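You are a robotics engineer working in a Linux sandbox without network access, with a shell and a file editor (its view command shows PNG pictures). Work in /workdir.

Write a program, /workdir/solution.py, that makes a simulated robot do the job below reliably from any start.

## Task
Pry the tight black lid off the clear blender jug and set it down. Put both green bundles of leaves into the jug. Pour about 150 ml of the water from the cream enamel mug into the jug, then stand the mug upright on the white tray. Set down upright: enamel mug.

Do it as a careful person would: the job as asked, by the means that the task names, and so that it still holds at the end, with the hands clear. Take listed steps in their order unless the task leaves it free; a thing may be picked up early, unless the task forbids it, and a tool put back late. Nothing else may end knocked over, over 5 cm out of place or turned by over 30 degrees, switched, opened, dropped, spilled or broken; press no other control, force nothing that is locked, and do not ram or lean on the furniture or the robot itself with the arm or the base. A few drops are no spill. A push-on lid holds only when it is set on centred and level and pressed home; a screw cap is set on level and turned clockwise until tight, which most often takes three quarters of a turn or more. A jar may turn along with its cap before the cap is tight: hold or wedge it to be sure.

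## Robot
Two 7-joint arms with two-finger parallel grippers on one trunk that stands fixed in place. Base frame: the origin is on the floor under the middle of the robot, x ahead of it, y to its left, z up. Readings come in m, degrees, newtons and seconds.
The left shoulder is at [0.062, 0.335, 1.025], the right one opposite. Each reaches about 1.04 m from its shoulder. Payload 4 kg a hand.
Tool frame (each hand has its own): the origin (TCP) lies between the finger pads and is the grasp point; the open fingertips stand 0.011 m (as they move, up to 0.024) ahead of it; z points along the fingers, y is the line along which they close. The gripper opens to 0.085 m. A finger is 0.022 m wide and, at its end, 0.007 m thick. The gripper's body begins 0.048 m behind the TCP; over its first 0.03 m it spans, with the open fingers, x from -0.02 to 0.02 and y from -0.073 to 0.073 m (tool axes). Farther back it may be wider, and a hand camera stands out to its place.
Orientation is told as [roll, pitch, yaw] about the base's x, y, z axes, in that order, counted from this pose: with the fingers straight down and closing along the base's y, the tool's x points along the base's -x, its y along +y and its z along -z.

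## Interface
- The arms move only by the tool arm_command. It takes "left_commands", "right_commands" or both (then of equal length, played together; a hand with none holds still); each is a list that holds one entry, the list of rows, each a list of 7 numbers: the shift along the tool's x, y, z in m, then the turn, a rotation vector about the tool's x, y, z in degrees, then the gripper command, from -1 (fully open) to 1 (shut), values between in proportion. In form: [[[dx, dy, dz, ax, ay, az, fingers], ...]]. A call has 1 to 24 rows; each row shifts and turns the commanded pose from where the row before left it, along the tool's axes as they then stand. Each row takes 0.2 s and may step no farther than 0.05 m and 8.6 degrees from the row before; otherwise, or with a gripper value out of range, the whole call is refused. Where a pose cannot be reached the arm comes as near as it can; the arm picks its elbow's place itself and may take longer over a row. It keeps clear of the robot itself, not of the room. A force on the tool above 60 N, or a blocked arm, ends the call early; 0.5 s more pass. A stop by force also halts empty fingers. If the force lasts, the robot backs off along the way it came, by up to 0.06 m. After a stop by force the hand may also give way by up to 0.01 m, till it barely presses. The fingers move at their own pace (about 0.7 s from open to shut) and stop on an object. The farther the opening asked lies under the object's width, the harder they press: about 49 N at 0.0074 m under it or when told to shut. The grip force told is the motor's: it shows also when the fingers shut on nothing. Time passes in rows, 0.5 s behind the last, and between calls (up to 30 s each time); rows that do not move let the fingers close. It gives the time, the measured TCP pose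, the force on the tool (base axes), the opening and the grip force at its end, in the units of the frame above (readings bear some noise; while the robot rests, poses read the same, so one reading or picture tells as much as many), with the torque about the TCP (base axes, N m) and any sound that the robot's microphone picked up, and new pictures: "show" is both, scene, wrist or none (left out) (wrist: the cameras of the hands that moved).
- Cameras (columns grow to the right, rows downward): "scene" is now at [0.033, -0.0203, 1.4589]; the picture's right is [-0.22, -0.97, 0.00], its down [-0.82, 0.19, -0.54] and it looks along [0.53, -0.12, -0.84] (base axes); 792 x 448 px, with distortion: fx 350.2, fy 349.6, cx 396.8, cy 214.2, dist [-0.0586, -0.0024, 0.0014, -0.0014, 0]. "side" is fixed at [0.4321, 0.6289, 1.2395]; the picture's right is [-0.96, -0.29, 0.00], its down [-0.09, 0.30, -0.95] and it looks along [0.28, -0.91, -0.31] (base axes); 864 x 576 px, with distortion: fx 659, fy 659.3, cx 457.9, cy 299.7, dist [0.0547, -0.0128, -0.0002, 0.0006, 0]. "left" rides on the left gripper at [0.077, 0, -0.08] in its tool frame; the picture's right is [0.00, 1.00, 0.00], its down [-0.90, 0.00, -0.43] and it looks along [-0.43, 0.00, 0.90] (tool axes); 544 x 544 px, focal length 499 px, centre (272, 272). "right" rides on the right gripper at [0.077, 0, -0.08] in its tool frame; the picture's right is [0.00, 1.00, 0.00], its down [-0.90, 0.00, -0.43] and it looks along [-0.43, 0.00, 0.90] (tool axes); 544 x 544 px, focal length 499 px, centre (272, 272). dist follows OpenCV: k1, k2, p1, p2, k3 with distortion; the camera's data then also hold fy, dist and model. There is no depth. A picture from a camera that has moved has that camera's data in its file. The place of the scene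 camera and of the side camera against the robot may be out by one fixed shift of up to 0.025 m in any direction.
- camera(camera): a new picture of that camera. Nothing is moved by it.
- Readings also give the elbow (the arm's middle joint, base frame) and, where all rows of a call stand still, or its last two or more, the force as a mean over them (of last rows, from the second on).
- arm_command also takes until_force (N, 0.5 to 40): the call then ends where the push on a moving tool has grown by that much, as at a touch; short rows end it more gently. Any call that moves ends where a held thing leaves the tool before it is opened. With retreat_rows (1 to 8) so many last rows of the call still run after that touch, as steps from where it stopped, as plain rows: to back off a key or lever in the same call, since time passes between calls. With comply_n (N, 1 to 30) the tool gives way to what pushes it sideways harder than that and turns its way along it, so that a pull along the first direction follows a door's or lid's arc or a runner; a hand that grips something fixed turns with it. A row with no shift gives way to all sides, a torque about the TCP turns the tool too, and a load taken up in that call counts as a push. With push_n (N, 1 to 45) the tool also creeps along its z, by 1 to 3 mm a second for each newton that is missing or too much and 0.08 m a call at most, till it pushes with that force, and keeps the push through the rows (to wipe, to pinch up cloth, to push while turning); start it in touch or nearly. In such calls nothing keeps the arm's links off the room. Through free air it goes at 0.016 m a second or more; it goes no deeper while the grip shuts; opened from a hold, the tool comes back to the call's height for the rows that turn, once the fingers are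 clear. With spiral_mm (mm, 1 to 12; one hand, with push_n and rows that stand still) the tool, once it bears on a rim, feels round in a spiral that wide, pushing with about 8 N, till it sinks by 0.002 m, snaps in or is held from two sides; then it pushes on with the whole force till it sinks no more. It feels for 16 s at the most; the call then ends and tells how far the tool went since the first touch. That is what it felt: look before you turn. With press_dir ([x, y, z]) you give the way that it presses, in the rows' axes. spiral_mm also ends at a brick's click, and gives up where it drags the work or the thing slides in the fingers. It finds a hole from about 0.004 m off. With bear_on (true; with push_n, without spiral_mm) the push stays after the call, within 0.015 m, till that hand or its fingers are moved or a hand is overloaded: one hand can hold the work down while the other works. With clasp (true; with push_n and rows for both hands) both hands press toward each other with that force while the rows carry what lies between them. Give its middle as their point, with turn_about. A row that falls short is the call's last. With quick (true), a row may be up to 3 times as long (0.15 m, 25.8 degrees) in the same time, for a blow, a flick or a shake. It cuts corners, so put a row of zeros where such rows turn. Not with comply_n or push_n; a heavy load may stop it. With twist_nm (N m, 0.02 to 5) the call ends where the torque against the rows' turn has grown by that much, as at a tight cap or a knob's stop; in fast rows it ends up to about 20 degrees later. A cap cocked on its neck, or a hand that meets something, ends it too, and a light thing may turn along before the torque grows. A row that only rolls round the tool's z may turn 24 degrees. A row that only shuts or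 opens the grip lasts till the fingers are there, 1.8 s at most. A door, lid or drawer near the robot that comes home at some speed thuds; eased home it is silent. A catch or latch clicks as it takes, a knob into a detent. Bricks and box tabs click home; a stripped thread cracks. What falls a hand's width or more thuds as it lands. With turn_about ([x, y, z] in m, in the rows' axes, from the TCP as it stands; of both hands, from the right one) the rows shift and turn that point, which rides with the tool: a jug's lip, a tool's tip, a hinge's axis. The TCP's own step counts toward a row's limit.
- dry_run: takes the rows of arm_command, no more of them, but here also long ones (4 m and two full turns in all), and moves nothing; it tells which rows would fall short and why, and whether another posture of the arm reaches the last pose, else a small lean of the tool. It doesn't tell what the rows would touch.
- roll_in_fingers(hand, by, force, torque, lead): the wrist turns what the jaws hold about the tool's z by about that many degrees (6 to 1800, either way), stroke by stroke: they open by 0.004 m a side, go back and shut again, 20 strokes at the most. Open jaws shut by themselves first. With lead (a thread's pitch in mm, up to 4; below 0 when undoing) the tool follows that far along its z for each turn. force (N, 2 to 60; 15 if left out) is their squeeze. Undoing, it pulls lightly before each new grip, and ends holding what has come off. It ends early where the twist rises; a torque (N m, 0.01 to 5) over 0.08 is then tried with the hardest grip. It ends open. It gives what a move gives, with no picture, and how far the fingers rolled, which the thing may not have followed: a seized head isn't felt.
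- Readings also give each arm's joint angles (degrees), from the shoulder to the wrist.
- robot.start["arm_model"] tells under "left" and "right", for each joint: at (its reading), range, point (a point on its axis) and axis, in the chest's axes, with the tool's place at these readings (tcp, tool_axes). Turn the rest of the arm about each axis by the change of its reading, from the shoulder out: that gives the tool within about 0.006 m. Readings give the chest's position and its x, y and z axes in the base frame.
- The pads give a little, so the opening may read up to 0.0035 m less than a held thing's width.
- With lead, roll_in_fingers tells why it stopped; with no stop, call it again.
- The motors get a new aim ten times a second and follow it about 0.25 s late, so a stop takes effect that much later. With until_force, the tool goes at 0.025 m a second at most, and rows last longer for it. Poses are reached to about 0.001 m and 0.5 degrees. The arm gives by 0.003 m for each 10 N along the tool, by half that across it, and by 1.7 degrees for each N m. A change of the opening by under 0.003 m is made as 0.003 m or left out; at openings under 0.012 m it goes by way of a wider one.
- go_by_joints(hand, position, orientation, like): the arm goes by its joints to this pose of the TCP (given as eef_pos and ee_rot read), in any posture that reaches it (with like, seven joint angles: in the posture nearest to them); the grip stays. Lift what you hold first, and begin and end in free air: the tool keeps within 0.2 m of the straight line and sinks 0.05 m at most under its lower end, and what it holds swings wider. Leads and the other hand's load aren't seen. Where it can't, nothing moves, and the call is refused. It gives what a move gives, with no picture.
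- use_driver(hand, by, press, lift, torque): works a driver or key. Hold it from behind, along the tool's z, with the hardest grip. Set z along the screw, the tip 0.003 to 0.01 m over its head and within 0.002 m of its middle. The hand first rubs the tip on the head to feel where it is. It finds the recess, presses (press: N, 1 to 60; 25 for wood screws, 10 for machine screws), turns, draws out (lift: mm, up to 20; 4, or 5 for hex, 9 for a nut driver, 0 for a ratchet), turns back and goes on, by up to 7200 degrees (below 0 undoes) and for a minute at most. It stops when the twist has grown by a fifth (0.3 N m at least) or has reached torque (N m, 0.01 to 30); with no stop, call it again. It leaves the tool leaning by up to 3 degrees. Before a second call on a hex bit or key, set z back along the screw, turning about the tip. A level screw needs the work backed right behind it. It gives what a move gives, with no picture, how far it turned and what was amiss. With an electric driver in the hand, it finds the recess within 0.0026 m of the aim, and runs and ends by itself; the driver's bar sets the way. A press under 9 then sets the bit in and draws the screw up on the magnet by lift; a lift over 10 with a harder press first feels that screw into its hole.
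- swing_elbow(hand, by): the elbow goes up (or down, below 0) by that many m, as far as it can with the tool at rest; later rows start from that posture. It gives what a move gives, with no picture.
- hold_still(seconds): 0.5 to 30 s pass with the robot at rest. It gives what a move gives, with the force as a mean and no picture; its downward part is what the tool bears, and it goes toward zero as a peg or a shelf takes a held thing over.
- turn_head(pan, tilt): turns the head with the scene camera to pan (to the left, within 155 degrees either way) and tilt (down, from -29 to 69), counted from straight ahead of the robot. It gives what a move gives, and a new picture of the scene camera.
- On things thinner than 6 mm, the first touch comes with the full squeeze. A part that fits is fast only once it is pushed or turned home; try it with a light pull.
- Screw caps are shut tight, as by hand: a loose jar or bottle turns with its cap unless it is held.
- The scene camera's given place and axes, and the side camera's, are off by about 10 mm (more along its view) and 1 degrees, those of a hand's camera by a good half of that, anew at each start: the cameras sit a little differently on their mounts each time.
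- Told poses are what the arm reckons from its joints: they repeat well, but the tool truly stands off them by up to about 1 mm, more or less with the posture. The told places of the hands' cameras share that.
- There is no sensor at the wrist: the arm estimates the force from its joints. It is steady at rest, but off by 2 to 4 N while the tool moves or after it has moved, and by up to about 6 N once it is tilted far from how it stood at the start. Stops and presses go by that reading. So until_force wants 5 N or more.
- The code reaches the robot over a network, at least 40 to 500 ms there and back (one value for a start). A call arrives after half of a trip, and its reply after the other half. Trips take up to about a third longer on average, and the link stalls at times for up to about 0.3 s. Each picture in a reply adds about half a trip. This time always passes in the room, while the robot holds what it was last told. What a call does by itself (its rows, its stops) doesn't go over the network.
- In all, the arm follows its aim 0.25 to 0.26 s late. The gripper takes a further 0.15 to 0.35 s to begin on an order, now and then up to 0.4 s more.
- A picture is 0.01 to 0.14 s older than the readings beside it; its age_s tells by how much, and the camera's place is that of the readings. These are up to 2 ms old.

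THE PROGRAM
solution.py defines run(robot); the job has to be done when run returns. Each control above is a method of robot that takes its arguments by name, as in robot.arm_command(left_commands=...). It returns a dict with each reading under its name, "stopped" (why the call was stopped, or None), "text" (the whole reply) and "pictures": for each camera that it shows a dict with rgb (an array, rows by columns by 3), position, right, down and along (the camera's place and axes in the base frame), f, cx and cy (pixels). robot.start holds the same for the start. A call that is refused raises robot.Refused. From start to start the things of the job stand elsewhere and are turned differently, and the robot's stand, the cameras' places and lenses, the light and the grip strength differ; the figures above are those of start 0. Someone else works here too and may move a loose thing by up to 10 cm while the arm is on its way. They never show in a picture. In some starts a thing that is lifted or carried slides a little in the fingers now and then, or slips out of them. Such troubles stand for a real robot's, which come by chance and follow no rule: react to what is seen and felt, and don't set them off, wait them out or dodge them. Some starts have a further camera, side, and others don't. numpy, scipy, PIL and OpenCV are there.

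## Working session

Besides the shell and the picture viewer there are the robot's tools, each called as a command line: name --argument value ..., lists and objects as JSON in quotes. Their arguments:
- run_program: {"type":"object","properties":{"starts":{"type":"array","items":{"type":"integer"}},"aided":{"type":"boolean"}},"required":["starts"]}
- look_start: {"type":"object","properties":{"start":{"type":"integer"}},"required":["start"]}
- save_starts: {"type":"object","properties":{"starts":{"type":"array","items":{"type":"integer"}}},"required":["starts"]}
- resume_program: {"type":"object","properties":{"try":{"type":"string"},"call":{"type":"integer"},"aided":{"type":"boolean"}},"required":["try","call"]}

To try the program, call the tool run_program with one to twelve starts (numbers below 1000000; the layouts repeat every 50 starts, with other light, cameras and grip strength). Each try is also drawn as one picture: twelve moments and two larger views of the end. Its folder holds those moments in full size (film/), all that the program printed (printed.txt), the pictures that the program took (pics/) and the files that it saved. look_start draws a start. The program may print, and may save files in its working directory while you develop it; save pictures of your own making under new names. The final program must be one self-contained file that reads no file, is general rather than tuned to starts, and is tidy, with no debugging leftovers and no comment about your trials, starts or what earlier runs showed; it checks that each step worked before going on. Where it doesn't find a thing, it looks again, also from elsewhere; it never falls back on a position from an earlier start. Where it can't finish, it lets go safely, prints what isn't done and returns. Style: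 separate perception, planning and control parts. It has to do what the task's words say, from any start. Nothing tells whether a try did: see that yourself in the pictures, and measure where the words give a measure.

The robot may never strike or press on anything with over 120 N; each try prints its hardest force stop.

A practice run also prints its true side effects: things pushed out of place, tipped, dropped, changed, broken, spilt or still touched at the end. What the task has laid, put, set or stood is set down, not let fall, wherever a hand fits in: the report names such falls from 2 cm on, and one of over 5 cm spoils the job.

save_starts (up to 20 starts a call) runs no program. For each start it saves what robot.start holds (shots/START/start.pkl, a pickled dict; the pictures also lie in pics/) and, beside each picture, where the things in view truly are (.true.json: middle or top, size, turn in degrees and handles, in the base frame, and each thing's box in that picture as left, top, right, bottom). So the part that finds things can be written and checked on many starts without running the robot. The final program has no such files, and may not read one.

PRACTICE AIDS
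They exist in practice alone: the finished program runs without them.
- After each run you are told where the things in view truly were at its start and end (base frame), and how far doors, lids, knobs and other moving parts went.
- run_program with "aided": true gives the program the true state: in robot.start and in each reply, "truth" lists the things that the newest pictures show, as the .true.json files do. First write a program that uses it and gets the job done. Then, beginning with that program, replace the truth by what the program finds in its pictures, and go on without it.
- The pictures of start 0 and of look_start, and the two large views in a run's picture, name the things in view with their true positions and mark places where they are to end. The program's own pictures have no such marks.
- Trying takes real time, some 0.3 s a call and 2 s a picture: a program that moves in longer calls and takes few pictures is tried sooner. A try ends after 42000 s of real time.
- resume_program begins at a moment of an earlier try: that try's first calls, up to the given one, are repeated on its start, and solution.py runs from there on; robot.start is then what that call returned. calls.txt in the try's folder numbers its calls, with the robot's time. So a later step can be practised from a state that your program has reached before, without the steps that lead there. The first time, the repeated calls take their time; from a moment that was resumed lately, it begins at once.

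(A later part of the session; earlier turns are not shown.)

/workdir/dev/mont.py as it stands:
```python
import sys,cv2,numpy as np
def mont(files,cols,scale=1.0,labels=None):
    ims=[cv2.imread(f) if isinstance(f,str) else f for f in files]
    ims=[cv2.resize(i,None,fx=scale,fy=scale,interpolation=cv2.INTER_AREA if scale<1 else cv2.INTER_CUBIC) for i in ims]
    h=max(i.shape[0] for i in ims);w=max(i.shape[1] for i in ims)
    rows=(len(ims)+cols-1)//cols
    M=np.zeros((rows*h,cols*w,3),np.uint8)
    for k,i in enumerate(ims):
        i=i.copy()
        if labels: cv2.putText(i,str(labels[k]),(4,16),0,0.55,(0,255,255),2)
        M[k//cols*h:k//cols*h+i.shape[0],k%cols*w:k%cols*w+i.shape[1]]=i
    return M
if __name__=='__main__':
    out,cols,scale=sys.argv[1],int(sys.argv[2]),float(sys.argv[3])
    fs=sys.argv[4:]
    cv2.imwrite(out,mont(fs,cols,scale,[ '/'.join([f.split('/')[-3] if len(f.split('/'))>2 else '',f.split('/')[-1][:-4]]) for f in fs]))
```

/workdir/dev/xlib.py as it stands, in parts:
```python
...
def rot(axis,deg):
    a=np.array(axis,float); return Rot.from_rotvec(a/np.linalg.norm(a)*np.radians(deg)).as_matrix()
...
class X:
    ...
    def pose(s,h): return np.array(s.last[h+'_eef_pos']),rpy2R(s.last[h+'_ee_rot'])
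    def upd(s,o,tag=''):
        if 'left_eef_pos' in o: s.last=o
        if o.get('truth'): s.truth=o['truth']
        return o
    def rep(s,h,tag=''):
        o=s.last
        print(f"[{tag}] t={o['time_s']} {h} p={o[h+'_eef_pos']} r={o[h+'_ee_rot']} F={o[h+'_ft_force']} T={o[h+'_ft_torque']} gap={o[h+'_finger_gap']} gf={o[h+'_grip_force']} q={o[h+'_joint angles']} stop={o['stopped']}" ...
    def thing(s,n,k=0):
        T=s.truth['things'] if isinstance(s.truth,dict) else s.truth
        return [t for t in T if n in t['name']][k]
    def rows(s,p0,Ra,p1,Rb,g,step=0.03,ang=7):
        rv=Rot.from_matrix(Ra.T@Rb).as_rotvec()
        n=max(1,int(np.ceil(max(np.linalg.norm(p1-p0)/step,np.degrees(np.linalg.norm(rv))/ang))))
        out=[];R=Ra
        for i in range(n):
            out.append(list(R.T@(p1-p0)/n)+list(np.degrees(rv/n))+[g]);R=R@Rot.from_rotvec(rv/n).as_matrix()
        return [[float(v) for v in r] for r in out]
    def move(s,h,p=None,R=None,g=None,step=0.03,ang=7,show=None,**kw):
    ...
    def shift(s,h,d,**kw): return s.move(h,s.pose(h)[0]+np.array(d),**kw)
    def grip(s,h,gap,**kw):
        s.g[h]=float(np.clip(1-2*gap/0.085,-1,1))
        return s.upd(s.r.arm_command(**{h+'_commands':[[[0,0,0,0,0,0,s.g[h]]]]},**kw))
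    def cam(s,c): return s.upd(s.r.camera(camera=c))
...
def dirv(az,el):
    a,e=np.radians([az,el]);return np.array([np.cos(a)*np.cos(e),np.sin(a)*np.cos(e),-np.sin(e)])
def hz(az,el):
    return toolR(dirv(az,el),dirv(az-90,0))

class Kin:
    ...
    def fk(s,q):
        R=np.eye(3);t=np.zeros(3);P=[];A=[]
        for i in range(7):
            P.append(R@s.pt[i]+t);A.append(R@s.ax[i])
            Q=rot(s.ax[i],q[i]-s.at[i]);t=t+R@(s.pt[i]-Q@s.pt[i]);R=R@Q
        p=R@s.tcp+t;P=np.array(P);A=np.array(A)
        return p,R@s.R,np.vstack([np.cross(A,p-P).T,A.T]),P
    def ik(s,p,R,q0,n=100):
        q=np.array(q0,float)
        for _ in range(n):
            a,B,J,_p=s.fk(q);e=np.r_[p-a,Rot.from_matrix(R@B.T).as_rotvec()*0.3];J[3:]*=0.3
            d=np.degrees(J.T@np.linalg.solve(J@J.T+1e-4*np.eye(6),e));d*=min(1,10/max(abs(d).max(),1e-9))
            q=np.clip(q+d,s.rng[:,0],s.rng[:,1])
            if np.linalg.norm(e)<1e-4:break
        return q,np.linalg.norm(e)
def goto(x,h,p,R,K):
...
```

resume_program --try "004_start9" --call 31 --aided true

```text
start 9: the program ran to its end; ended at 79 s after 19 calls; force stops 1, the hardest at 60 N; side effects: none; picture: runs/007_start9/film.png
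truly, at the start (base frame, m): blender jug middle [0.635, -0.24, 0.853], turned 61.0 degrees; pandan bundle middle [0.673, 0.232, 0.787], turned -172.0 degrees; pandan bundle middle [0.678, 0.172, 0.783], turned -164.0 degrees; enamel cup middle [0.582, 0.41, 0.805], turned 94.0 degrees; draining tray top [0.691, 0.096, 0.764], turned -172.0 degrees; blender lid middle [0.623, -0.261, 0.963], turned 61.0 degrees; pandan tea box middle [0.655, -0.515, 1.197], turned 0.0 degrees; blender rotor middle [0.623, -0.261, 0.783], turned to 0.0 degrees (shut 0.0, open 360.0)
truly, at the end (base frame, m): blender jug middle [0.635, -0.24, 0.853], turned 64.0 degrees; pandan bundle middle [0.673, 0.232, 0.787], turned -172.0 degrees; pandan bundle middle [0.678, 0.172, 0.783], turned -164.0 degrees; enamel cup middle [0.582, 0.41, 0.805], turned 94.0 degrees; draining tray top [0.691, 0.096, 0.764], turned -172.0 degrees; draining tray middle [0.691, 0.096, 0.768], turned -172.0 degrees; pandan tea box middle [0.655, -0.515, 1.197], turned 0.0 degrees; sideboard top drawer middle [0.694, 0.025, 0.587], slid to 0.0 (shut 0.0, open 0.28); wooden tray middle [0.76, 0.569, 0.795], turned 0.0 degrees; oven door middle [0.608, -0.696, 0.981], turned to 0.0 degrees (shut 0.0, open 88.0); blender lid middle [0.623, -0.41, 0.778], turned 66.0 degrees; blender rotor middle [0.624, -0.261, 0.783], turned to -0.0 degrees (shut 0.0, open 360.0)
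truly, parts that move: blender rotor turns from 0 (shut) to 360 (open) degrees: 0 at the start, 0 to 0 on the way, -0 at the end; waffle maker socket switch turns from -7 (shut) to 7 (open) degrees: -7 at the start, -7 to -7 on the way, -7 at the end; sideboard top drawer slides from 0 (shut) to 280 (open) mm: 0 at the start, 0 to 0 on the way, 0 at the end; oven socket switch turns from -7 (shut) to 7 (open) degrees: 7 at the start, 7 to 7 on the way, 7 at the end; oven door turns from 0 (shut) to 88 (open) degrees: -0 at the start, -0 to -0 on the way, 0 at the end; waffle maker lid turns from 0 (shut) to 95 (open) degrees: -0 at the start, -0 to -0 on the way, -0 at the end
[lid down] t=49.4 right p=[0.6195, -0.4049, 0.9544] r=[6.5, 31.4, -167.0] F=[1.9, 2.3, -3.1] T=[-0.12, 0.12, -0.21] gap=0.0377 gf=46.4 q=[-1.1, 22.2, 13.5, 107.2, -32.1, 22.7, 50.1] stop=stopped in row 1 (right hand): the force on the tool changed by as much as was asked; the commanded pose now lies on the row's line, as far along as the tool got
["right joints allow a turn about the tool's z of: [260.0, -210.0]", 'chest position: [0.0001, 0.0001, 1.0247]', 'chest axes: [[1.0, 0.0, 0.0], [0.0, 1.0, -0.0001], [0.0, 0.0001, 1.0]]', 'head pan, tilt: [2.2, 41.8]', 'stops so far: 1, the hardest at 60 N', "stopped in row 1 (right hand): the force on the tool changed by as much as was asked; the commanded pose now lies on the row's line, as far along as the tool got"] {'name': 'blender lid', 'centre': [0.623, -0.408, 0.933], 'size': [0.122, 0.122, 0.036], 'yaw': 60.0, 'tilt': 7, 'foot_top_z': [0.906, 0.96]}
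{'name': 'blender jug', 'centre': [0.635, -0.24, 0.853], 'size': [0.165, 0.112, 0.185], 'yaw': 64.0, 'tilt': 0, 'foot_top_z': [0.76, 0.945]}
[look] t=62.4 right p=[0.5248, -0.2612, 1.1197] r=[-0.1, 35.1, 180.0] F=[0.2, 0.1, 0.0] T=[-0.28, 0.04, -0.1] gap=0.0653 gf=0.0 q=[11.3, -1.5, -1.8, 104.8, 10.9, 42.8, -18.9] stop=None
[look] t=64.7 right p=[0.5742, -0.2604, 1.0305] r=[-0.1, 35.1, -179.9] F=[1.0, 0.3, 0.0] T=[-0.2, 0.17, -0.09] gap=0.0653 gf=0.0 q=[11.0, 9.6, -0.4, 110.2, 14.8, 26.4, -22.6] stop=None
[look] t=68.3 right p=[0.5107, -0.2611, 0.9929] r=[-0.2, 55.6, 180.0] F=[2.2, -1.7, -0.5] T=[-0.05, 0.3, 0.26] gap=0.0653 gf=0.0 q=[78.8, 13.2, 71.6, 145.0, 2.4, -24.1, -16.8] stop=None
[look] t=71.4 right p=[0.4246, -0.2607, 1.1005] r=[-0.2, 59.9, 179.6] F=[1.6, -1.0, -0.1] T=[-0.17, 0.22, 0.09] gap=0.0653 gf=0.1 q=[30.3, -20.8, -3.2, 142.0, -97.6, -28.1, 79.1] stop=None
[look] t=76.7 left p=[0.6258, 0.2019, 1.0055] r=[0.2, 30.1, -179.8] F=[-1.4, -1.4, 0.3] T=[-0.04, -0.02, 0.23] gap=0.0853 gf=0.1 q=[48.3, 24.7, 44.7, 97.6, -20.5, 35.5, 2.7] stop=None
[look] t=78.2 left p=[0.6453, 0.2021, 0.9035] r=[0.0, 29.9, -179.9] F=[-0.1, 0.1, 0.8] T=[-0.05, 0.11, 0.27] gap=0.0853 gf=0.1 q=[38.2, 33.7, 32.5, 102.3, -29.1, 21.0, 9.9] stop=None
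```

```bash
cd /workdir; P=runs/007_start9/pics; ls $P/*.png; python3 dev/mont.py dev/m1.jpg 4 0.8 $(ls $P/*_right.png $P/*_left.png | grep -v 000_)
```

```text
runs/007_start9/pics/043_right.png
runs/007_start9/pics/047_right.png
runs/007_start9/pics/053_right.png
runs/007_start9/pics/055_right.png
runs/007_start9/pics/056_right.png
runs/007_start9/pics/058_right.png
runs/007_start9/pics/061_left.png
runs/007_start9/pics/062_left.png
runs/007_start9/pics/063_scene.png
```

View /workdir/dev/m1.jpg

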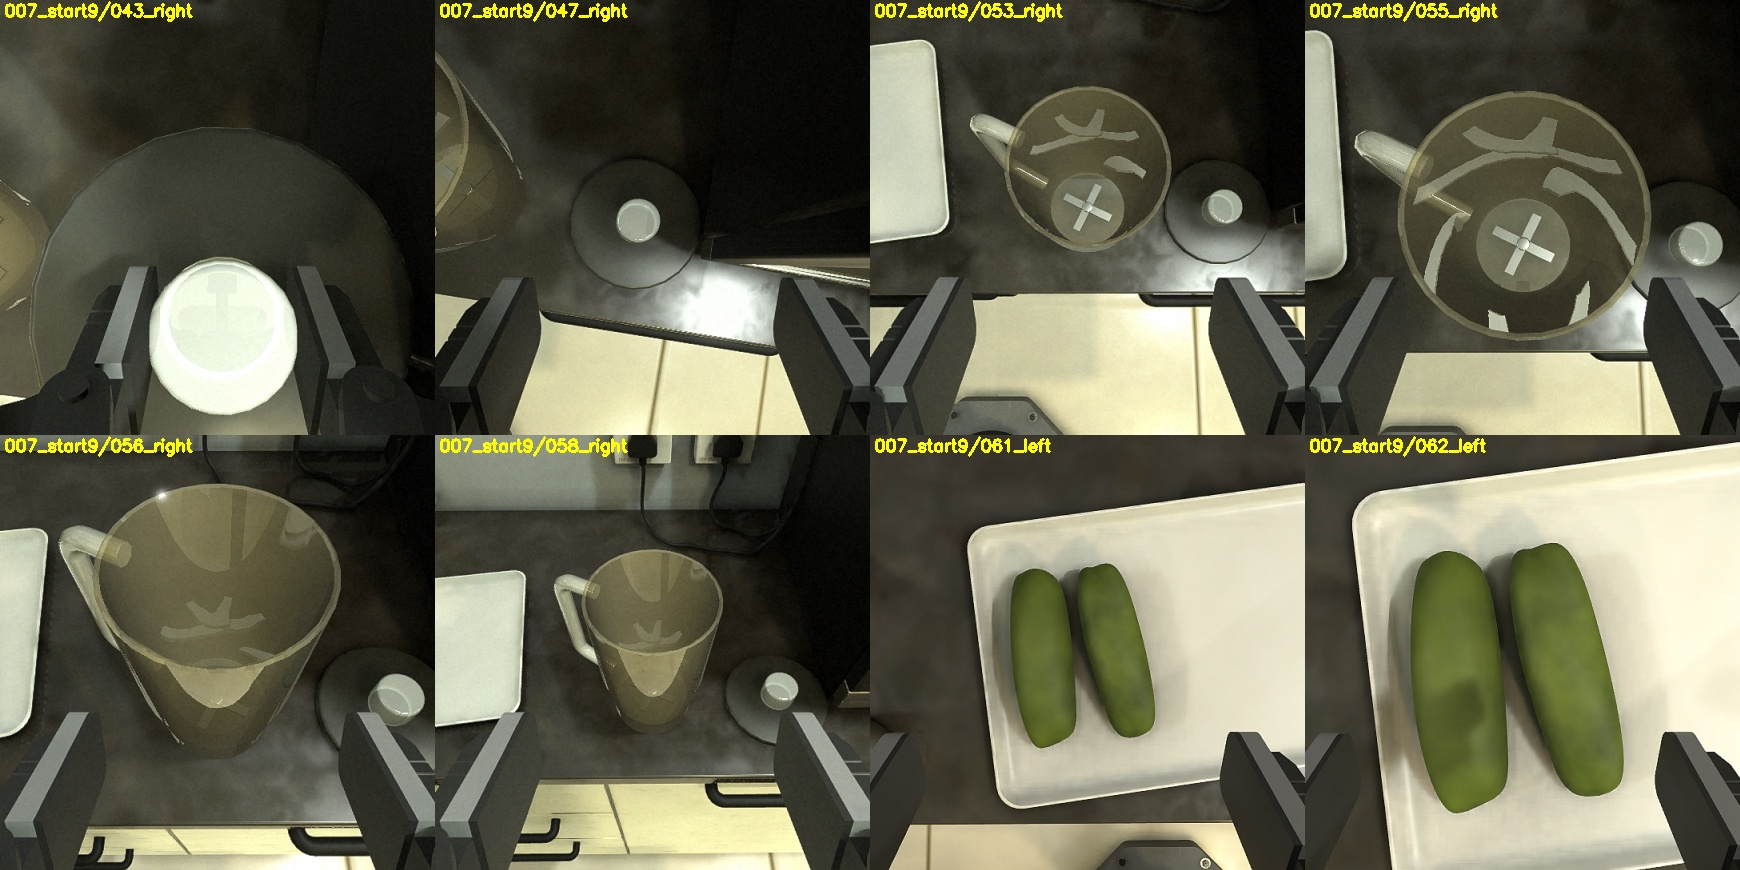

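```bash
cd /workdir; cat > dev/e6.py <<'E'
FLIP=np.diag([-1.,-1,1])
def run(robot):
    x=X(robot);K={h:Kin(robot,h) for h in('left','right')}
    j=x.thing('jug');J=np.array(j['centre'])-0.0235*dirv(j['yaw'],0);J[2]=0;print(j)
    x.move('right',[0.33,-0.4,1.1],hz(0,55))
    for n,(u,d) in enumerate(((0.02,0.012),(-0.02,-0.01))):
        x.cam('scene')
        bs=[t for t in x.truth if 'bundle' in t['name'] and t['centre'][2]<0.8]
        b=min(bs,key=lambda t:t['centre'][1]);print(b)
        az=(b['yaw']+90)%180-90;B=np.array(b['centre']);R=hz(az,40)
        G=B-dirv(az,0)*0.056;G[2]=0.789
        if n==0: x.move('left',G+[0,0,0.12],R,g=1-2*0.058/0.085)
        else: goto(x,'left',G+[0,0,0.2],R,K);x.move('left',G+[0,0,0.12],R,g=1-2*0.058/0.085)
        x.move('left',G+[0,0,0.04],R,show='wrist');x.rep('left','above')
        x.move('left',G,R,show='wrist',step=0.01);x.rep('left','at')
        for g in (0.044,0.040,0.036,0.032,0.028):
            x.grip('left',g);x.rep('left','grip')
            if x.last['left_grip_force']>8:break
        print(x.truth[1:3])
        x.shift('left',[0,0,0.1],show='wrist');x.rep('left','lifted');print(x.truth[1:3])
        x.move('left',[0.6,0.05,1.1])
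        al=-20;R2=hz(al,50)@FLIP
        T=J+dirv(al,0)*u+[0,0,0.945-d]
        goto(x,'left',T+[-0.03,0.08,0.2],R2,K);x.rep('left','turned')
        x.move('left',T+[0,0,0.16],R2,show='wrist');x.rep('left','over');x.cam('side');print(x.truth[1:3])
        x.move('left',T+[0,0,0.09],R2,step=0.015);x.rep('left','in')
        x.move('left',T,R2,until_force=5,show='wrist');x.rep('left','in');x.cam('side');print(x.truth[:3])
        x.grip('left',x.last['left_finger_gap']+0.008,show='wrist');x.rep('left','rel');print(x.last.get('heard'),x.truth[:3])
        x.shift('left',[0,0,0.04],step=0.01);x.shift('left',[0,0,0.1],show='wrist');x.cam('side');print(x.truth[:3])
        x.shift('left',[-0.05,0.2,0.05])
    x.move('right',[J[0]-0.05,J[1],1.05],hz(0,60),show='wrist')
    x.move('right',[0.33,-0.4,1.1],hz(0,55))
E
cat dev/xlib.py dev/e6.py > solution.py; cat runs/007_start9/calls.txt | tail -20
```

```text
31 43.5 s arm_command
32 44.5 s arm_command
33 46.3 s arm_command
34 48.0 s arm_command
35 48.1 s camera
36 49.4 s arm_command
37 50.8 s arm_command
38 52.2 s arm_command
39 54.5 s arm_command
40 56.0 s arm_command
41 57.5 s arm_command
42 59.5 s arm_command
43 62.4 s arm_command
44 64.7 s arm_command
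45 68.3 s arm_command
46 71.4 s arm_command
47 73.5 s arm_command
48 76.7 s arm_command
49 78.2 s arm_command
50 78.4 s camera
```

resume_program --try "007_start9" --call 48 --aided true

```text
start 9: the program crashed; ended at 91 s after 11 calls; force stops 1, the hardest at 60 N; side effects: pandan bundle is still touched; picture: runs/008_start9/film.png
truly, at the start (base frame, m): blender jug middle [0.635, -0.24, 0.853], turned 61.0 degrees; pandan bundle middle [0.673, 0.232, 0.787], turned -172.0 degrees; pandan bundle middle [0.678, 0.172, 0.783], turned -164.0 degrees; enamel cup middle [0.582, 0.41, 0.805], turned 94.0 degrees; draining tray top [0.691, 0.096, 0.764], turned -172.0 degrees; blender lid middle [0.623, -0.261, 0.963], turned 61.0 degrees; pandan tea box middle [0.655, -0.515, 1.197], turned 0.0 degrees; blender rotor middle [0.623, -0.261, 0.783], turned to 0.0 degrees (shut 0.0, open 360.0)
truly, at the end (base frame, m): blender jug middle [0.635, -0.24, 0.853], turned 64.0 degrees; pandan bundle middle [0.673, 0.232, 0.787], turned -172.0 degrees; pandan bundle middle [0.654, 0.066, 1.094], turned -163.0 degrees; enamel cup middle [0.582, 0.41, 0.805], turned 94.0 degrees; draining tray top [0.691, 0.096, 0.764], turned -172.0 degrees; draining tray middle [0.691, 0.096, 0.768], turned -172.0 degrees; pandan tea box middle [0.655, -0.515, 1.197], turned 0.0 degrees; oven door middle [0.608, -0.696, 0.981], turned to 0.0 degrees (shut 0.0, open 88.0); blender lid middle [0.623, -0.41, 0.778], turned 66.0 degrees; blender rotor middle [0.624, -0.261, 0.783], turned to -0.0 degrees (shut 0.0, open 360.0)
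truly, parts that move: blender rotor turns from 0 (shut) to 360 (open) degrees: 0 at the start, 0 to 0 on the way, -0 at the end; waffle maker socket switch turns from -7 (shut) to 7 (open) degrees: -7 at the start, -7 to -7 on the way, -7 at the end; sideboard top drawer slides from 0 (shut) to 280 (open) mm: 0 at the start, 0 to 0 on the way, 0 at the end; oven socket switch turns from -7 (shut) to 7 (open) degrees: 7 at the start, 7 to 7 on the way, 7 at the end; oven door turns from 0 (shut) to 88 (open) degrees: -0 at the start, -0 to -0 on the way, 0 at the end; waffle maker lid turns from 0 (shut) to 95 (open) degrees: -0 at the start, -0 to -0 on the way, -0 at the end
F=[-1.0, 1.6, 2.0] T=[-0.55, 0.25, -0.02] gap=0.0585 gf=0.0 q=[64.3, 59.0, 43.5, 114.1, -32.4, -12.9, -29.9] stop=None
[grip] t=84.0 left p=[0.6238, 0.1559, 0.789] r=[-0.2, 49.7, -164.0] F=[-0.6, 1.4, 1.9] T=[-0.5, 0.28, 0.03] gap=0.0445 gf=0.1 q=[64.3, 58.9, 43.4, 114.1, -32.4, -12.9, -29.9] stop=None
[grip] t=85.0 left p=[0.6238, 0.1559, 0.789] r=[-0.2, 49.7, -164.0] F=[-0.7, 1.4, 1.8] T=[-0.48, 0.27, 0.03] gap=0.0408 gf=1.4 q=[64.3, 58.9, 43.5, 114.1, -32.4, -12.9, -29.9] stop=None
[grip] t=86.8 left p=[0.6238, 0.1559, 0.7891] r=[-0.2, 49.7, -164.0] F=[-0.7, 1.6, 2.2] T=[-0.5, 0.28, 0.04] gap=0.0391 gf=15.8 q=[64.3, 58.9, 43.5, 114.1, -32.4, -12.9, -29.9] stop=None
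[{'name': 'pandan bundle', 'centre': [0.673, 0.232, 0.787], 'size': [0.15, 0.05, 0.05], 'yaw': -172.0, 'tilt': 17, 'foot_top_z': [0.754, 0.82]}, {'name': 'pandan bundle', 'centre': [0.679, 0.171, 0.783], 'size': [0.15, 0.05, 0.05], 'yaw': -163.0, 'tilt': 35, 'foot_top_z': [0.74, 0.825]}]
[lifted] t=88.3 left p=[0.6238, 0.1561, 0.8899] r=[-0.1, 49.8, -163.9] F=[-0.4, 0.2, -0.1] T=[-0.46, 0.01, 0.22] gap=0.0391 gf=16.2 q=[71.6, 48.9, 56.3, 113.8, -30.5, -0.1, -24.8] stop=None
[{'name': 'pandan bundle', 'centre': [0.673, 0.232, 0.787], 'size': [0.15, 0.05, 0.05], 'yaw': -172.0, 'tilt': 17, 'foot_top_z': [0.754, 0.82]}, {'name': 'pandan bundle', 'centre': [0.679, 0.172, 0.883], 'size': [0.15, 0.05, 0.05], 'yaw': -163.0, 'tilt': 35, 'foot_top_z': [0.841, 0.926]}]
Traceback (most recent call last):
  File "solution.py", line 111, in run
    goto(x,'left',T+[-0.03,0.08,0.2],R2,K);x.rep('left','turned')
    ~~~~^^^^^^^^^^^^^^^^^^^^^^^^^^^^^^^^^^
  File "solution.py", line 86, in goto
    o=x.joints(h,p,R,best[1]);print('goto',best[1].round(),round(best[2],4),o[h+'_joint angles'])
  File "solution.py", line 52, in joints
    return s.upd(s.r.go_by_joints(hand=h,position=[float(v) for v in p],orientation=[float(v) for v in R2rpy(R)],**a))
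                 ~~~~~~~~~~~~~~~~^^^^^^^^^^^^^^^^^^^^^^^^^^^^^^^^^^^^^^^^^^^^^^^^^^^^^^^^^^^^^^^^^^^^^^^^^^^^^^^^^^^^
Refused: it found no way there; nothing moved
```

```bash
cd /workdir; cat > dev/e7.py <<'E'
import pickle
def run(robot):
    x=X(robot);K={h:Kin(robot,h) for h in('left','right')}
    rng=np.random.default_rng(1);log=[]
    for h,sy in(('left',1),('right',-1)):
        other='right' if h=='left' else 'left'
        try: goto(x,other,[0.3,-sy*0.62,1.2],hz(-sy*50,60),K)
        except robot.Refused as e: print(e)
        for ep in range(6):
            try: goto(x,h,[0.5,sy*0.3,1.15],hz(0,55),K)
            except robot.Refused as e: print(e)
            for k in range(3):
                p=np.array([rng.uniform(0.5,0.75),rng.uniform(-0.25,0.35)*sy if h=='left' else rng.uniform(-0.3,0.15),rng.uniform(1.08,1.2)])
                R=hz(rng.uniform(-70,30)*sy,rng.uniform(15,70))@rot([0,0,1],rng.uniform(-100,100))
                p0,Ra=x.pose(h);rows=x.rows(p0,Ra,p,R,-1)
                t=robot.dry_run(**{h+'_commands':[rows[:24]]})['text'];print('dry',t)
                for i in range(0,min(24,len(rows)),3):
                    q0=x.last[h+'_joint angles'];t0=x.last['time_s']
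                    o=x.upd(robot.arm_command(**{h+'_commands':[rows[i:i+3]]}))
                    log.append((h,q0,rows[i:i+3],o[h+'_joint angles'],o['time_s']-t0,[k for k in o if 'reach' in k]))
                x.rep(h)
            q0=x.last[h+'_joint angles']
            o=x.upd(robot.arm_command(**{h+'_commands':[[[0,0,0,0,0,0,-1]]*10]}));x.rep(h,'still')
            if ep<2:
                try:
                    o=x.upd(robot.swing_elbow(hand=h,by=0.1));x.rep(h,'swing');print(o['text'].split('\n')[-3:])
                except robot.Refused as e: print(e)
    pickle.dump((robot.start['arm_model'],log),open('log.pkl','wb'))
E
cat dev/xlib.py dev/e7.py > solution.py
```

```text
(no output)
```

run_program --starts '[2]'

```text
start 2: the program ran to its end; ended at 336 s after 232 calls; force stops 0; side effects: none; picture: runs/009_start2/film.png
truly, at the start (base frame, m): blender jug middle [0.857, -0.468, 0.853], turned 91.0 degrees; pandan bundle middle [0.732, 0.008, 0.787], turned -163.0 degrees; pandan bundle middle [0.747, -0.05, 0.783], turned -155.0 degrees; enamel cup middle [0.684, 0.152, 0.805], turned 0.0 degrees; draining tray top [0.772, -0.123, 0.764], turned -163.0 degrees
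truly, at the end (base frame, m): blender jug middle [0.857, -0.468, 0.853], turned 91.0 degrees; pandan bundle middle [0.732, 0.008, 0.787], turned -163.0 degrees; pandan bundle middle [0.747, -0.05, 0.783], turned -155.0 degrees; enamel cup middle [0.684, 0.152, 0.805], turned 0.0 degrees; draining tray top [0.772, -0.123, 0.764], turned -163.0 degrees
truly, parts that move: waffle maker socket switch turns from -7 (shut) to 7 (open) degrees: -7 at the start, -7 to -7 on the way, -7 at the end
F=[1.4, 0.3, 2.9] T=[0.04, 0.27, 0.09] gap=0.0851 gf=0.0 q=[20.2, 20.1, -6.0, 86.9, -24.9, 22.8, -55.5] stop=None
dry every row is in reach
[] t=284.1 right p=[0.5511, 0.1442, 1.1695] r=[18.8, 35.6, -116.0] F=[2.9, -0.7, 1.8] T=[0.11, 0.4, 0.35] gap=0.0851 gf=0.0 q=[40.4, 25.4, -13.2, 65.0, 20.4, 53.0, 0.7] stop=None
dry every row is in reach
[] t=288.1 right p=[0.5941, -0.0722, 1.0814] r=[14.9, 15.8, -114.5] F=[1.3, 0.5, 0.1] T=[0.06, 0.27, 0.09] gap=0.0851 gf=0.0 q=[16.9, 24.6, -15.9, 73.5, 11.2, 61.6, 29.8] stop=None
[still] t=290.7 right p=[0.5941, -0.0721, 1.0813] r=[15.0, 15.8, -114.4] F=[1.2, 0.9, 0.5] T=[-0.02, 0.23, 0.12] gap=0.0851 gf=0.1 q=[16.9, 24.5, -15.9, 73.6, 11.2, 61.5, 29.8] stop=None
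goto [  8.  -7.   2. 104.   5.  48.  -9.] 0.0 [4.1, -6.4, -1.7, 103.5, 4.0, 48.3, -7.7]
dry every row is in reach
[] t=299.7 right p=[0.6865, -0.0999, 1.1053] r=[66.2, 47.9, -128.7] F=[-0.2, -0.3, 0.2] T=[0.15, 0.02, 0.15] gap=0.0851 gf=0.0 q=[41.2, 33.4, -4.0, 93.4, 93.4, 62.2, -84.0] stop=None
dry every row is in reach
[] t=305.9 right p=[0.7508, -0.1822, 1.1821] r=[-14.7, 27.2, 159.9] F=[1.6, -0.2, 1.5] T=[0.11, 0.28, 0.08] gap=0.0851 gf=0.0 q=[3.7, 37.6, -26.1, 38.7, 21.8, 75.9, -36.8] stop=None
dry every row is in reach
[] t=310.8 right p=[0.5903, 0.0427, 1.0827] r=[6.5, 54.4, -146.8] F=[3.0, -0.6, 1.1] T=[0.19, 0.28, 0.33] gap=0.0851 gf=0.0 q=[39.6, 18.4, -2.0, 102.6, 68.9, 14.5, -72.6] stop=None
[still] t=313.4 right p=[0.5904, 0.0427, 1.0826] r=[6.4, 54.4, -146.8] F=[3.0, -0.6, 1.1] T=[0.17, 0.29, 0.33] gap=0.0851 gf=0.1 q=[39.5, 18.5, -2.0, 102.6, 68.8, 14.5, -72.6] stop=None
goto [  8.  -7.   2. 104.   5.  48.  -9.] 0.0 [8.0, -6.6, 1.5, 103.7, 5.4, 48.0, -9.0]
dry every row is in reach
[] t=319.6 right p=[0.5308, -0.1989, 1.1467] r=[-12.3, 29.2, -172.8] F=[1.3, -0.9, 3.0] T=[0.05, 0.24, 0.11] gap=0.0851 gf=0.0 q=[10.4, 3.2, 2.7, 93.1, -14.8, 55.4, 8.0] stop=None
dry every row is in reach
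[] t=325.6 right p=[0.7153, 0.0289, 1.1518] r=[24.9, 20.0, -84.6] F=[1.9, -0.1, 1.2] T=[0.15, 0.16, 0.1] gap=0.0851 gf=0.1 q=[22.1, 43.6, -10.7, 31.3, 0.1, 74.9, 63.1] stop=None
dry every row is in reach
[] t=333.8 right p=[0.519, 0.1344, 1.1438] r=[-22.2, 41.8, 141.4] F=[1.3, -0.2, 2.2] T=[0.21, 0.34, 0.21] gap=0.0851 gf=0.0 q=[82.7, 36.1, 38.4, 60.8, 20.0, 66.4, -89.1] stop=None
[still] t=336.4 right p=[0.5192, 0.1341, 1.1437] r=[-22.0, 41.8, 141.6] F=[1.2, -0.2, 2.2] T=[0.21, 0.32, 0.25] gap=0.0851 gf=0.2 q=[82.6, 36.1, 38.4, 60.8, 20.0, 66.5, -88.9] stop=None
```

```bash
cd /workdir; grep -E "swing|^\[\"|short|no way" runs/009_start2/printed.txt | cut -c1-300 | head -12; cat > dev/fitpol.py <<'E'
import sys,pickle;sys.path.insert(0,'dev')
from xlib import *
am,log=pickle.load(open('runs/009_start2/log.pkl','rb'))
K={h:Kin({'arm_model':am},h) for h in am}
def swivel(k,q):
    P=k.fk(q)[3];s,e,w=P[1],P[3],P[5];n=(w-s)/np.linalg.norm(w-s);up=np.array([0,0,1.])-n*n[2];up/=np.linalg.norm(up);l=np.cross(up,n)
    return np.degrees(np.arctan2((e-s)@l,(e-s)@up))
np.set_printoptions(precision=1,suppress=True,linewidth=200)
for h,q0,rows,q1,dt,fl in log[:75]:
    k=K[h];q=np.array(q0);p,R=k.fk(q)[:2]
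    for r in rows:
        for s in range(2):
            p=p+R@np.array(r[:3])/2;R=R@Rot.from_rotvec(np.radians(r[3:6])/2).as_matrix();q,e=k.ik(p,R,q,20)
    J=k.fk(q)[2];n=np.linalg.svd(J)[2][-1];n*=np.sign(n[2])
    print(h[0],np.array(q1),'sw0 %.1f pred %.1f act %.1f'%(swivel(k,q0),swivel(k,q),swivel(k,q1)),'null %.1f'%((q1-q)@n),'n.q %.0f'%(n@(np.array(q1)-[0,0,0,73,0,0,0])),len(rows),round(dt,1),fl)
E
python3 dev/fitpol.py
```

```text
[swing] t=38.7 left p=[0.5825, 0.2225, 1.1172] r=[38.4, 60.7, -162.4] F=[-0.3, -1.0, -2.6] T=[0.04, -0.1, 0.5] gap=0.0851 gf=0.0 q=[-60.5, 11.2, -64.9, 126.3, 46.5, -20.4, -46.0] stop=None
dry left hand would fall short: row 13 (row 13: joint 4 at its end (1 is at the shoulder); short by 0.008 m and 1.0 degrees; no clear posture reaches the last pose from here; it does with the tool turned by [-5.0, -13.0, -6.0] degrees about the base axes)
[swing] t=67.9 left p=[0.6322, -0.1732, 1.1534] r=[-41.8, 4.6, 101.8] F=[1.5, -0.8, -1.9] T=[0.12, 0.21, 0.53] gap=0.0851 gf=0.1 q=[56.0, 59.3, 32.5, 2.6, 4.3, 93.9, 32.6] stop=None
dry left hand would fall short: row 15, 16, 17 (row 15: joint 4 at its end (1 is at the shoulder); short by 0.013 m and 1.0 degrees; no clear posture reaches the last pose from here; it does with the tool turned by [-10.0, -27.0, -9.0] degrees about the base axes)
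dry left hand would fall short: row 1, 2, 3, 4, 5 (row 1: joint 4 at its end (1 is at the shoulder); short by 0.02 m and 5.0 degrees; no clear posture reaches the last pose from here; it does with the tool turned by [-18.0, -21.0, -11.0] degrees about the base axes)
[swing] t=210.1 right p=[0.6479, 0.0776, 1.1679] r=[28.1, 43.8, -109.1] F=[1.2, 0.7, 3.1] T=[-0.04, 0.29, -0.05] gap=0.0851 gf=0.2 q=[41.7, 23.2, 10.1, 75.5, -6.3, 31.2, 29.0] stop=None
[swing] t=237.4 right p=[0.6756, -0.0691, 1.0923] r=[62.7, 20.2, -80.6] F=[0.7, -1.4, 2.3] T=[0.31, 0.23, 0.5] gap=0.0851 gf=0.0 q=[47.9, 21.2, 30.1, 109.2, 19.5, -13.4, 39.0] stop=None
l [  7.3  -1.5  -4.8 110.   30.8  32.4 -48.9] sw0 0.4 pred -0.3 act -0.2 null 0.2 n.q 7 3 1.5 []
l [  13.6    8.3   -5.2  111.8   71.3   34.1 -105.7] sw0 -0.2 pred 1.2 act 1.2 null 0.2 n.q -14 3 1.6 []
l [  22.5   12.1    3.3  111.3   78.6   36.3 -119.2] sw0 1.2 pred 1.4 act -0.5 null 9.8 n.q -5 1 0.9 []
l [ 18.8  10.5   0.3 109.6  73.   23.6 -96.2] sw0 -0.5 pred 0.2 act 0.2 null -0.1 n.q -13 3 1.3 []
l [ -4.8  13.4 -25.5 102.6  48.7  18.6 -52.3] sw0 0.2 pred 4.7 act 7.4 null -13.9 n.q -62 3 1.4 []
l [-23.7  25.  -55.5  90.3  37.3  29.7 -18. ] sw0 7.4 pred 22.4 act 25.6 null -8.2 n.q -75 3 1.3 []
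l [-19.1  38.3 -66.2  71.8  34.7  48.5   6.8] sw0 25.6 pred 43.8 act 43.4 null 1.1 n.q -79 3 1.2 []
l [ -3.5  50.7 -70.1  41.9  35.9  74.1  30.7] sw0 43.4 pred 58.3 act 59.5 null -1.2 n.q -84 3 1.2 []
l [  5.6  54.6 -68.8  25.2  36.9  85.4  40.4] sw0 59.5 pred 64.3 act 63.9 null 0.5 n.q -83 1 0.9 []
l [-22.7  44.5 -75.3  69.4  31.6  51.8  18.5] sw0 63.9 pred 53.4 act 54.0 null -0.9 n.q -77 3 1.6 []
l [-42.6  34.9 -77.2  95.7  27.2  24.1   4.5] sw0 54.0 pred 42.7 act 42.5 null 1.1 n.q -52 3 1.2 []
l [-59.2  25.5 -78.9 115.4  20.5  -0.3  -5.1] sw0 42.5 pred 30.6 act 31.2 null -0.6 n.q 17 3 1.5 []
l [-68.9  20.2 -81.1 126.3  14.7 -14.5 -10.2] sw0 31.2 pred 24.9 act 24.9 null -0.2 n.q -2 2 1.0 []
l [ 10.9  -6.6  -5.3 106.2  10.9  41.3  -1.3] sw0 -0.2 pred -1.3 act -1.3 null -0.1 n.q 9 3 1.5 []
l [ 15.1  -5.   -9.4 107.1  16.4  35.5   7.2] sw0 -1.3 pred -1.6 act -1.5 null -0.1 n.q 8 3 1.2 []
l [ 18.8  -2.  -12.1 106.6  21.   30.1  18.5] sw0 -1.5 pred -0.8 act -0.7 null -0.0 n.q 7 3 1.2 []
l [ 21.3   2.2 -14.3 103.   20.   27.5  36.7] sw0 -0.7 pred 0.8 act 0.8 null 0.2 n.q 5 3 1.2 []
l [ 21.1   7.5 -18.7  97.3  17.4  26.6  57.5] sw0 0.8 pred 3.5 act 3.5 null -0.0 n.q 8 3 1.3 []
l [ 19.3  14.5 -26.   88.3  15.9  30.4  78.5] sw0 3.5 pred 8.5 act 8.6 null 0.0 n.q 10 3 1.2 []
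l [ 19.4  17.2 -28.4  84.5  16.9  32.8  84.9] sw0 8.6 pred 10.8 act 10.9 null -0.1 n.q 10 1 0.8 []
l [ -1.   17.8 -38.8  90.3   5.   23.6 103.2] sw0 10.9 pred 13.9 act 14.4 null -0.5 n.q 24 3 1.4 []
l [-21.   23.  -51.8  93.2  -4.7  17.4 121.7] sw0 14.4 pred 23.4 act 22.3 null 3.7 n.q 50 3 1.4 []
l [-35.3  33.3 -63.1  91.9  -3.6  15.3 132.1] sw0 22.3 pred 34.7 act 35.1 null -1.3 n.q 64 3 1.2 []
l [-43.   44.8 -69.9  86.8   0.1  16.9 139.7] sw0 35.1 pred 47.2 act 47.8 null -1.5 n.q 63 3 1.2 []
l [-16.2  25.4 -40.5  92.4  -6.7   8.2 114.9] sw0 47.8 pred 19.2 act 19.4 null -1.5 n.q 68 3 1.5 []
l [39.5 21.  13.9 87.   7.5 17.4 71.4] sw0 19.4 pred -6.5 act -5.4 null -7.0 n.q 53 3 1.8 []
l [60.7 30.7 29.9 68.8 13.7 40.7 45.4] sw0 -5.4 pred -17.5 act -16.9 null -1.5 n.q 48 3 1.5 []
l [61.  48.4 30.8 30.1  9.1 75.6 34.2] sw0 -16.9 pred -25.1 act -24.4 null -1.1 n.q 33 3 1.4 []
l [55.8 59.5 32.5  2.1  4.2 94.3 32.7] sw0 -24.4 pred -1.5 act 1.1 null -6.6 n.q 15 1 1.6 ['left hand out of reach, approached as far as the arm can']
l [ 12.8  -8.1   4.3 107.9  -0.2  41.1  12.2] sw0 0.2 pred 0.9 act 0.8 null -0.1 n.q 10 3 1.3 []
l [ 19.   -8.2   9.2 110.4  -8.9  36.2  37.3] sw0 0.8 pred 2.1 act 2.0 null -0.1 n.q 8 3 1.2 []
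l [ 26.   -6.8  16.3 110.9 -21.3  35.4  66.6] sw0 2.0 pred 2.8 act 2.9 null 0.0 n.q 11 3 1.2 []
l [ 30.1  -3.4  21.3 108.5 -32.7  39.9  94.9] sw0 2.9 pred 1.9 act 1.8 null -0.3 n.q 24 3 1.2 []
l [ 30.7   1.2  21.9 104.1 -38.9  46.5 117.4] sw0 1.8 pred -0.7 act -0.7 null -0.7 n.q 42 3 1.2 []
l [ 29.8   6.9  20.2  96.9 -40.8  54.9 134.4] sw0 -0.7 pred -3.1 act -3.2 null -0.7 n.q 57 3 1.2 []
l [ 29.5   8.9  19.2  93.9 -40.2  57.6 139.2] sw0 -3.2 pred -3.8 act -3.8 null -0.3 n.q 61 1 0.8 []
l [ 42.1  11.4  23.   90.6 -34.1  44.  109.3] sw0 -3.8 pred -5.0 act -5.7 null 3.7 n.q 76 3 1.5 []
l [ 63.4  19.6  42.1  82.1 -26.9  39.3  77. ] sw0 -5.7 pred -12.3 act -16.8 null 14.4 n.q 100 3 2.0 []
l [ 69.8  33.7  53.9  63.9 -22.6  47.7  44.8] sw0 -16.8 pred -33.9 act -33.3 null -1.4 n.q 92 3 1.3 []
l [ 83.5  26.   65.4  83.8 -14.3  34.9  41.9] sw0 -33.3 pred -30.8 act -31.0 null 1.3 n.q 89 3 2.1 []
l [100.1  21.2  82.4  99.6  -3.6  24.8  35. ] sw0 -31.0 pred -30.7 act -29.7 null -2.1 n.q 61 3 1.2 []
l [116.7  22.2 104.5 112.8  -0.5  16.2  34.1] sw0 -29.7 pred -32.5 act -33.3 null 2.1 n.q 25 3 1.2 []
l [125.7  24.4 121.1 124.9   1.2   5.9  35.4] sw0 -33.3 pred -35.7 act -35.7 null 0.4 n.q -16 3 1.2 []
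l [ 14.7  -0.8  -9.2  96.7  17.8  54.8 -34.5] sw0 0.3 pred -0.3 act -0.2 null 0.0 n.q 6 3 2.1 []
l [ 24.    8.1 -15.3  85.3  26.5  65.  -53.4] sw0 -0.2 pred 3.4 act 3.4 null 0.0 n.q -11 3 1.3 []
l [ 34.8  19.  -16.4  70.   32.1  76.4 -64.8] sw0 3.4 pred 7.9 act 7.7 null 0.4 n.q -29 3 1.2 []
l [ 45.1  32.  -14.7  47.9  34.8  89.1 -69.2] sw0 7.7 pred 11.3 act 10.9 null 0.7 n.q -43 3 1.3 []
l [ 55.1  54.3  -9.8   1.1  37.6 111.3 -60.8] sw0 10.9 pred 35.8 act 53.0 null -2.3 n.q -37 3 2.4 ['left hand out of reach, approached as far as the arm can']
l [ 55.3  54.3  -9.7   1.1  37.6 111.1 -61. ] sw0 53.0 pred 27.5 act 52.9 null -16.8 n.q -37 2 1.1 ['left hand out of reach, approached as far as the arm can']
l [ 55.4  54.2  -9.8   1.9  37.4 110.4 -62.8] sw0 52.9 pred 24.0 act 39.5 null -25.2 n.q -37 3 1.0 ['left hand out of reach, approached as far as the arm can']
l [ 55.8  54.9  -9.8   1.1  37.2 109.8 -65.3] sw0 39.5 pred 30.8 act 53.0 null -12.4 n.q -37 2 1.1 ['left hand out of reach, approached as far as the arm can']
l [ 53.1  32.6  -7.2  52.   42.3  85.6 -82.5] sw0 53.0 pred 6.3 act 5.8 null 1.0 n.q -39 3 1.8 []
l [ 54.6  23.4  -2.6  74.3  52.8  76.9 -93.8] sw0 5.8 pred 2.1 act 1.9 null 0.5 n.q -23 3 1.9 []
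l [  55.7   17.2    1.7   93.1   66.4   71.6 -107.7] sw0 1.9 pred -0.1 act -0.2 null 0.2 n.q -4 3 1.2 []
l [  55.7   15.9    3.    98.6   71.4   71.1 -112.8] sw0 -0.2 pred -0.6 act -0.6 null -0.1 n.q 2 1 0.9 []
l [ 10.9  -4.    2.5 104.3  -0.3  40.2  12.6] sw0 -0.0 pred 0.1 act 0.2 null -0.2 n.q 9 3 2.1 []
l [ 12.7   0.    4.4 102.6 -12.4  35.6  41.5] sw0 0.2 pred 0.0 act 0.0 null -0.1 n.q 13 3 1.3 []
l [ 10.8   5.7   2.6  97.9 -25.   36.   70.9] sw0 0.0 pred -0.2 act -0.2 null -0.4 n.q 24 3 1.2 []
l [  7.2  12.7  -2.1  89.6 -31.3  40.6  94.4] sw0 -0.2 pred 0.9 act 1.0 null -0.4 n.q 36 3 1.4 []
l [  5.1  21.4  -7.   76.9 -30.8  48.7 111.2] sw0 1.0 pred 3.5 act 3.8 null -0.5 n.q 45 3 1.2 []
l [  6.2  32.3 -10.5  58.  -25.7  61.3 123.3] sw0 3.8 pred 7.3 act 7.6 null -0.5 n.q 46 3 1.2 []
l [ 11.2  47.4 -12.   27.7 -19.8  80.4 132.9] sw0 7.6 pred 12.2 act 12.5 null -0.4 n.q 29 3 1.2 []
l [  7.2  41.5 -10.8  40.  -23.5  73.4 117.9] sw0 12.5 pred 9.7 act 9.8 null -0.4 n.q 37 3 2.1 []
l [  5.3  37.4  -6.2  47.6 -28.7  70.2 102.9] sw0 9.8 pred 7.0 act 5.6 null 2.5 n.q 43 3 1.3 []
l [  3.6  33.7  -3.   54.  -31.5  67.4  86.8] sw0 5.6 pred 2.8 act 3.0 null -0.5 n.q 43 3 1.3 []
l [  2.6  31.5   0.8  57.2 -33.4  67.1  69.6] sw0 3.0 pred 0.2 act 0.4 null -0.5 n.q 43 3 1.3 []
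l [  2.   30.3   5.   57.9 -34.5  68.9  51.5] sw0 0.4 pred -2.4 act -2.2 null -0.4 n.q 42 3 1.2 []
l [  1.8  29.8   9.3  57.5 -34.8  71.4  32.7] sw0 -2.2 pred -5.0 act -4.8 null -0.5 n.q 41 3 1.3 []
l [  0.8  30.7  13.4  54.6 -35.4  76.2  14. ] sw0 -4.8 pred -7.7 act -7.5 null -0.4 n.q 41 3 1.3 []
l [  0.7  31.7  18.   52.4 -37.7  79.9   2.1] sw0 -7.5 pred -9.5 act -10.7 null 2.6 n.q 45 2 1.2 []
l [  8.1  29.2  15.5  58.1 -37.   71.    1.7] sw0 -10.7 pred -8.9 act -8.5 null -0.9 n.q 44 3 2.3 []
l [ 15.4  28.7  13.3  60.2 -35.8  63.3   0.2] sw0 -8.5 pred -7.2 act -7.1 null -0.8 n.q 43 3 1.2 []
l [ 23.1  29.9  13.3  60.5 -37.   56.    0.3] sw0 -7.1 pred -6.3 act -7.2 null 2.5 n.q 45 3 1.4 []
l [ 29.   33.7  11.6  55.7 -35.6  51.5  -1.3] sw0 -7.2 pred -7.0 act -6.7 null -0.9 n.q 45 3 1.2 []
l [ 34.6  38.8  10.8  48.8 -33.9  47.6  -3.4] sw0 -6.7 pred -7.1 act -6.7 null -1.0 n.q 43 3 1.9 []
```

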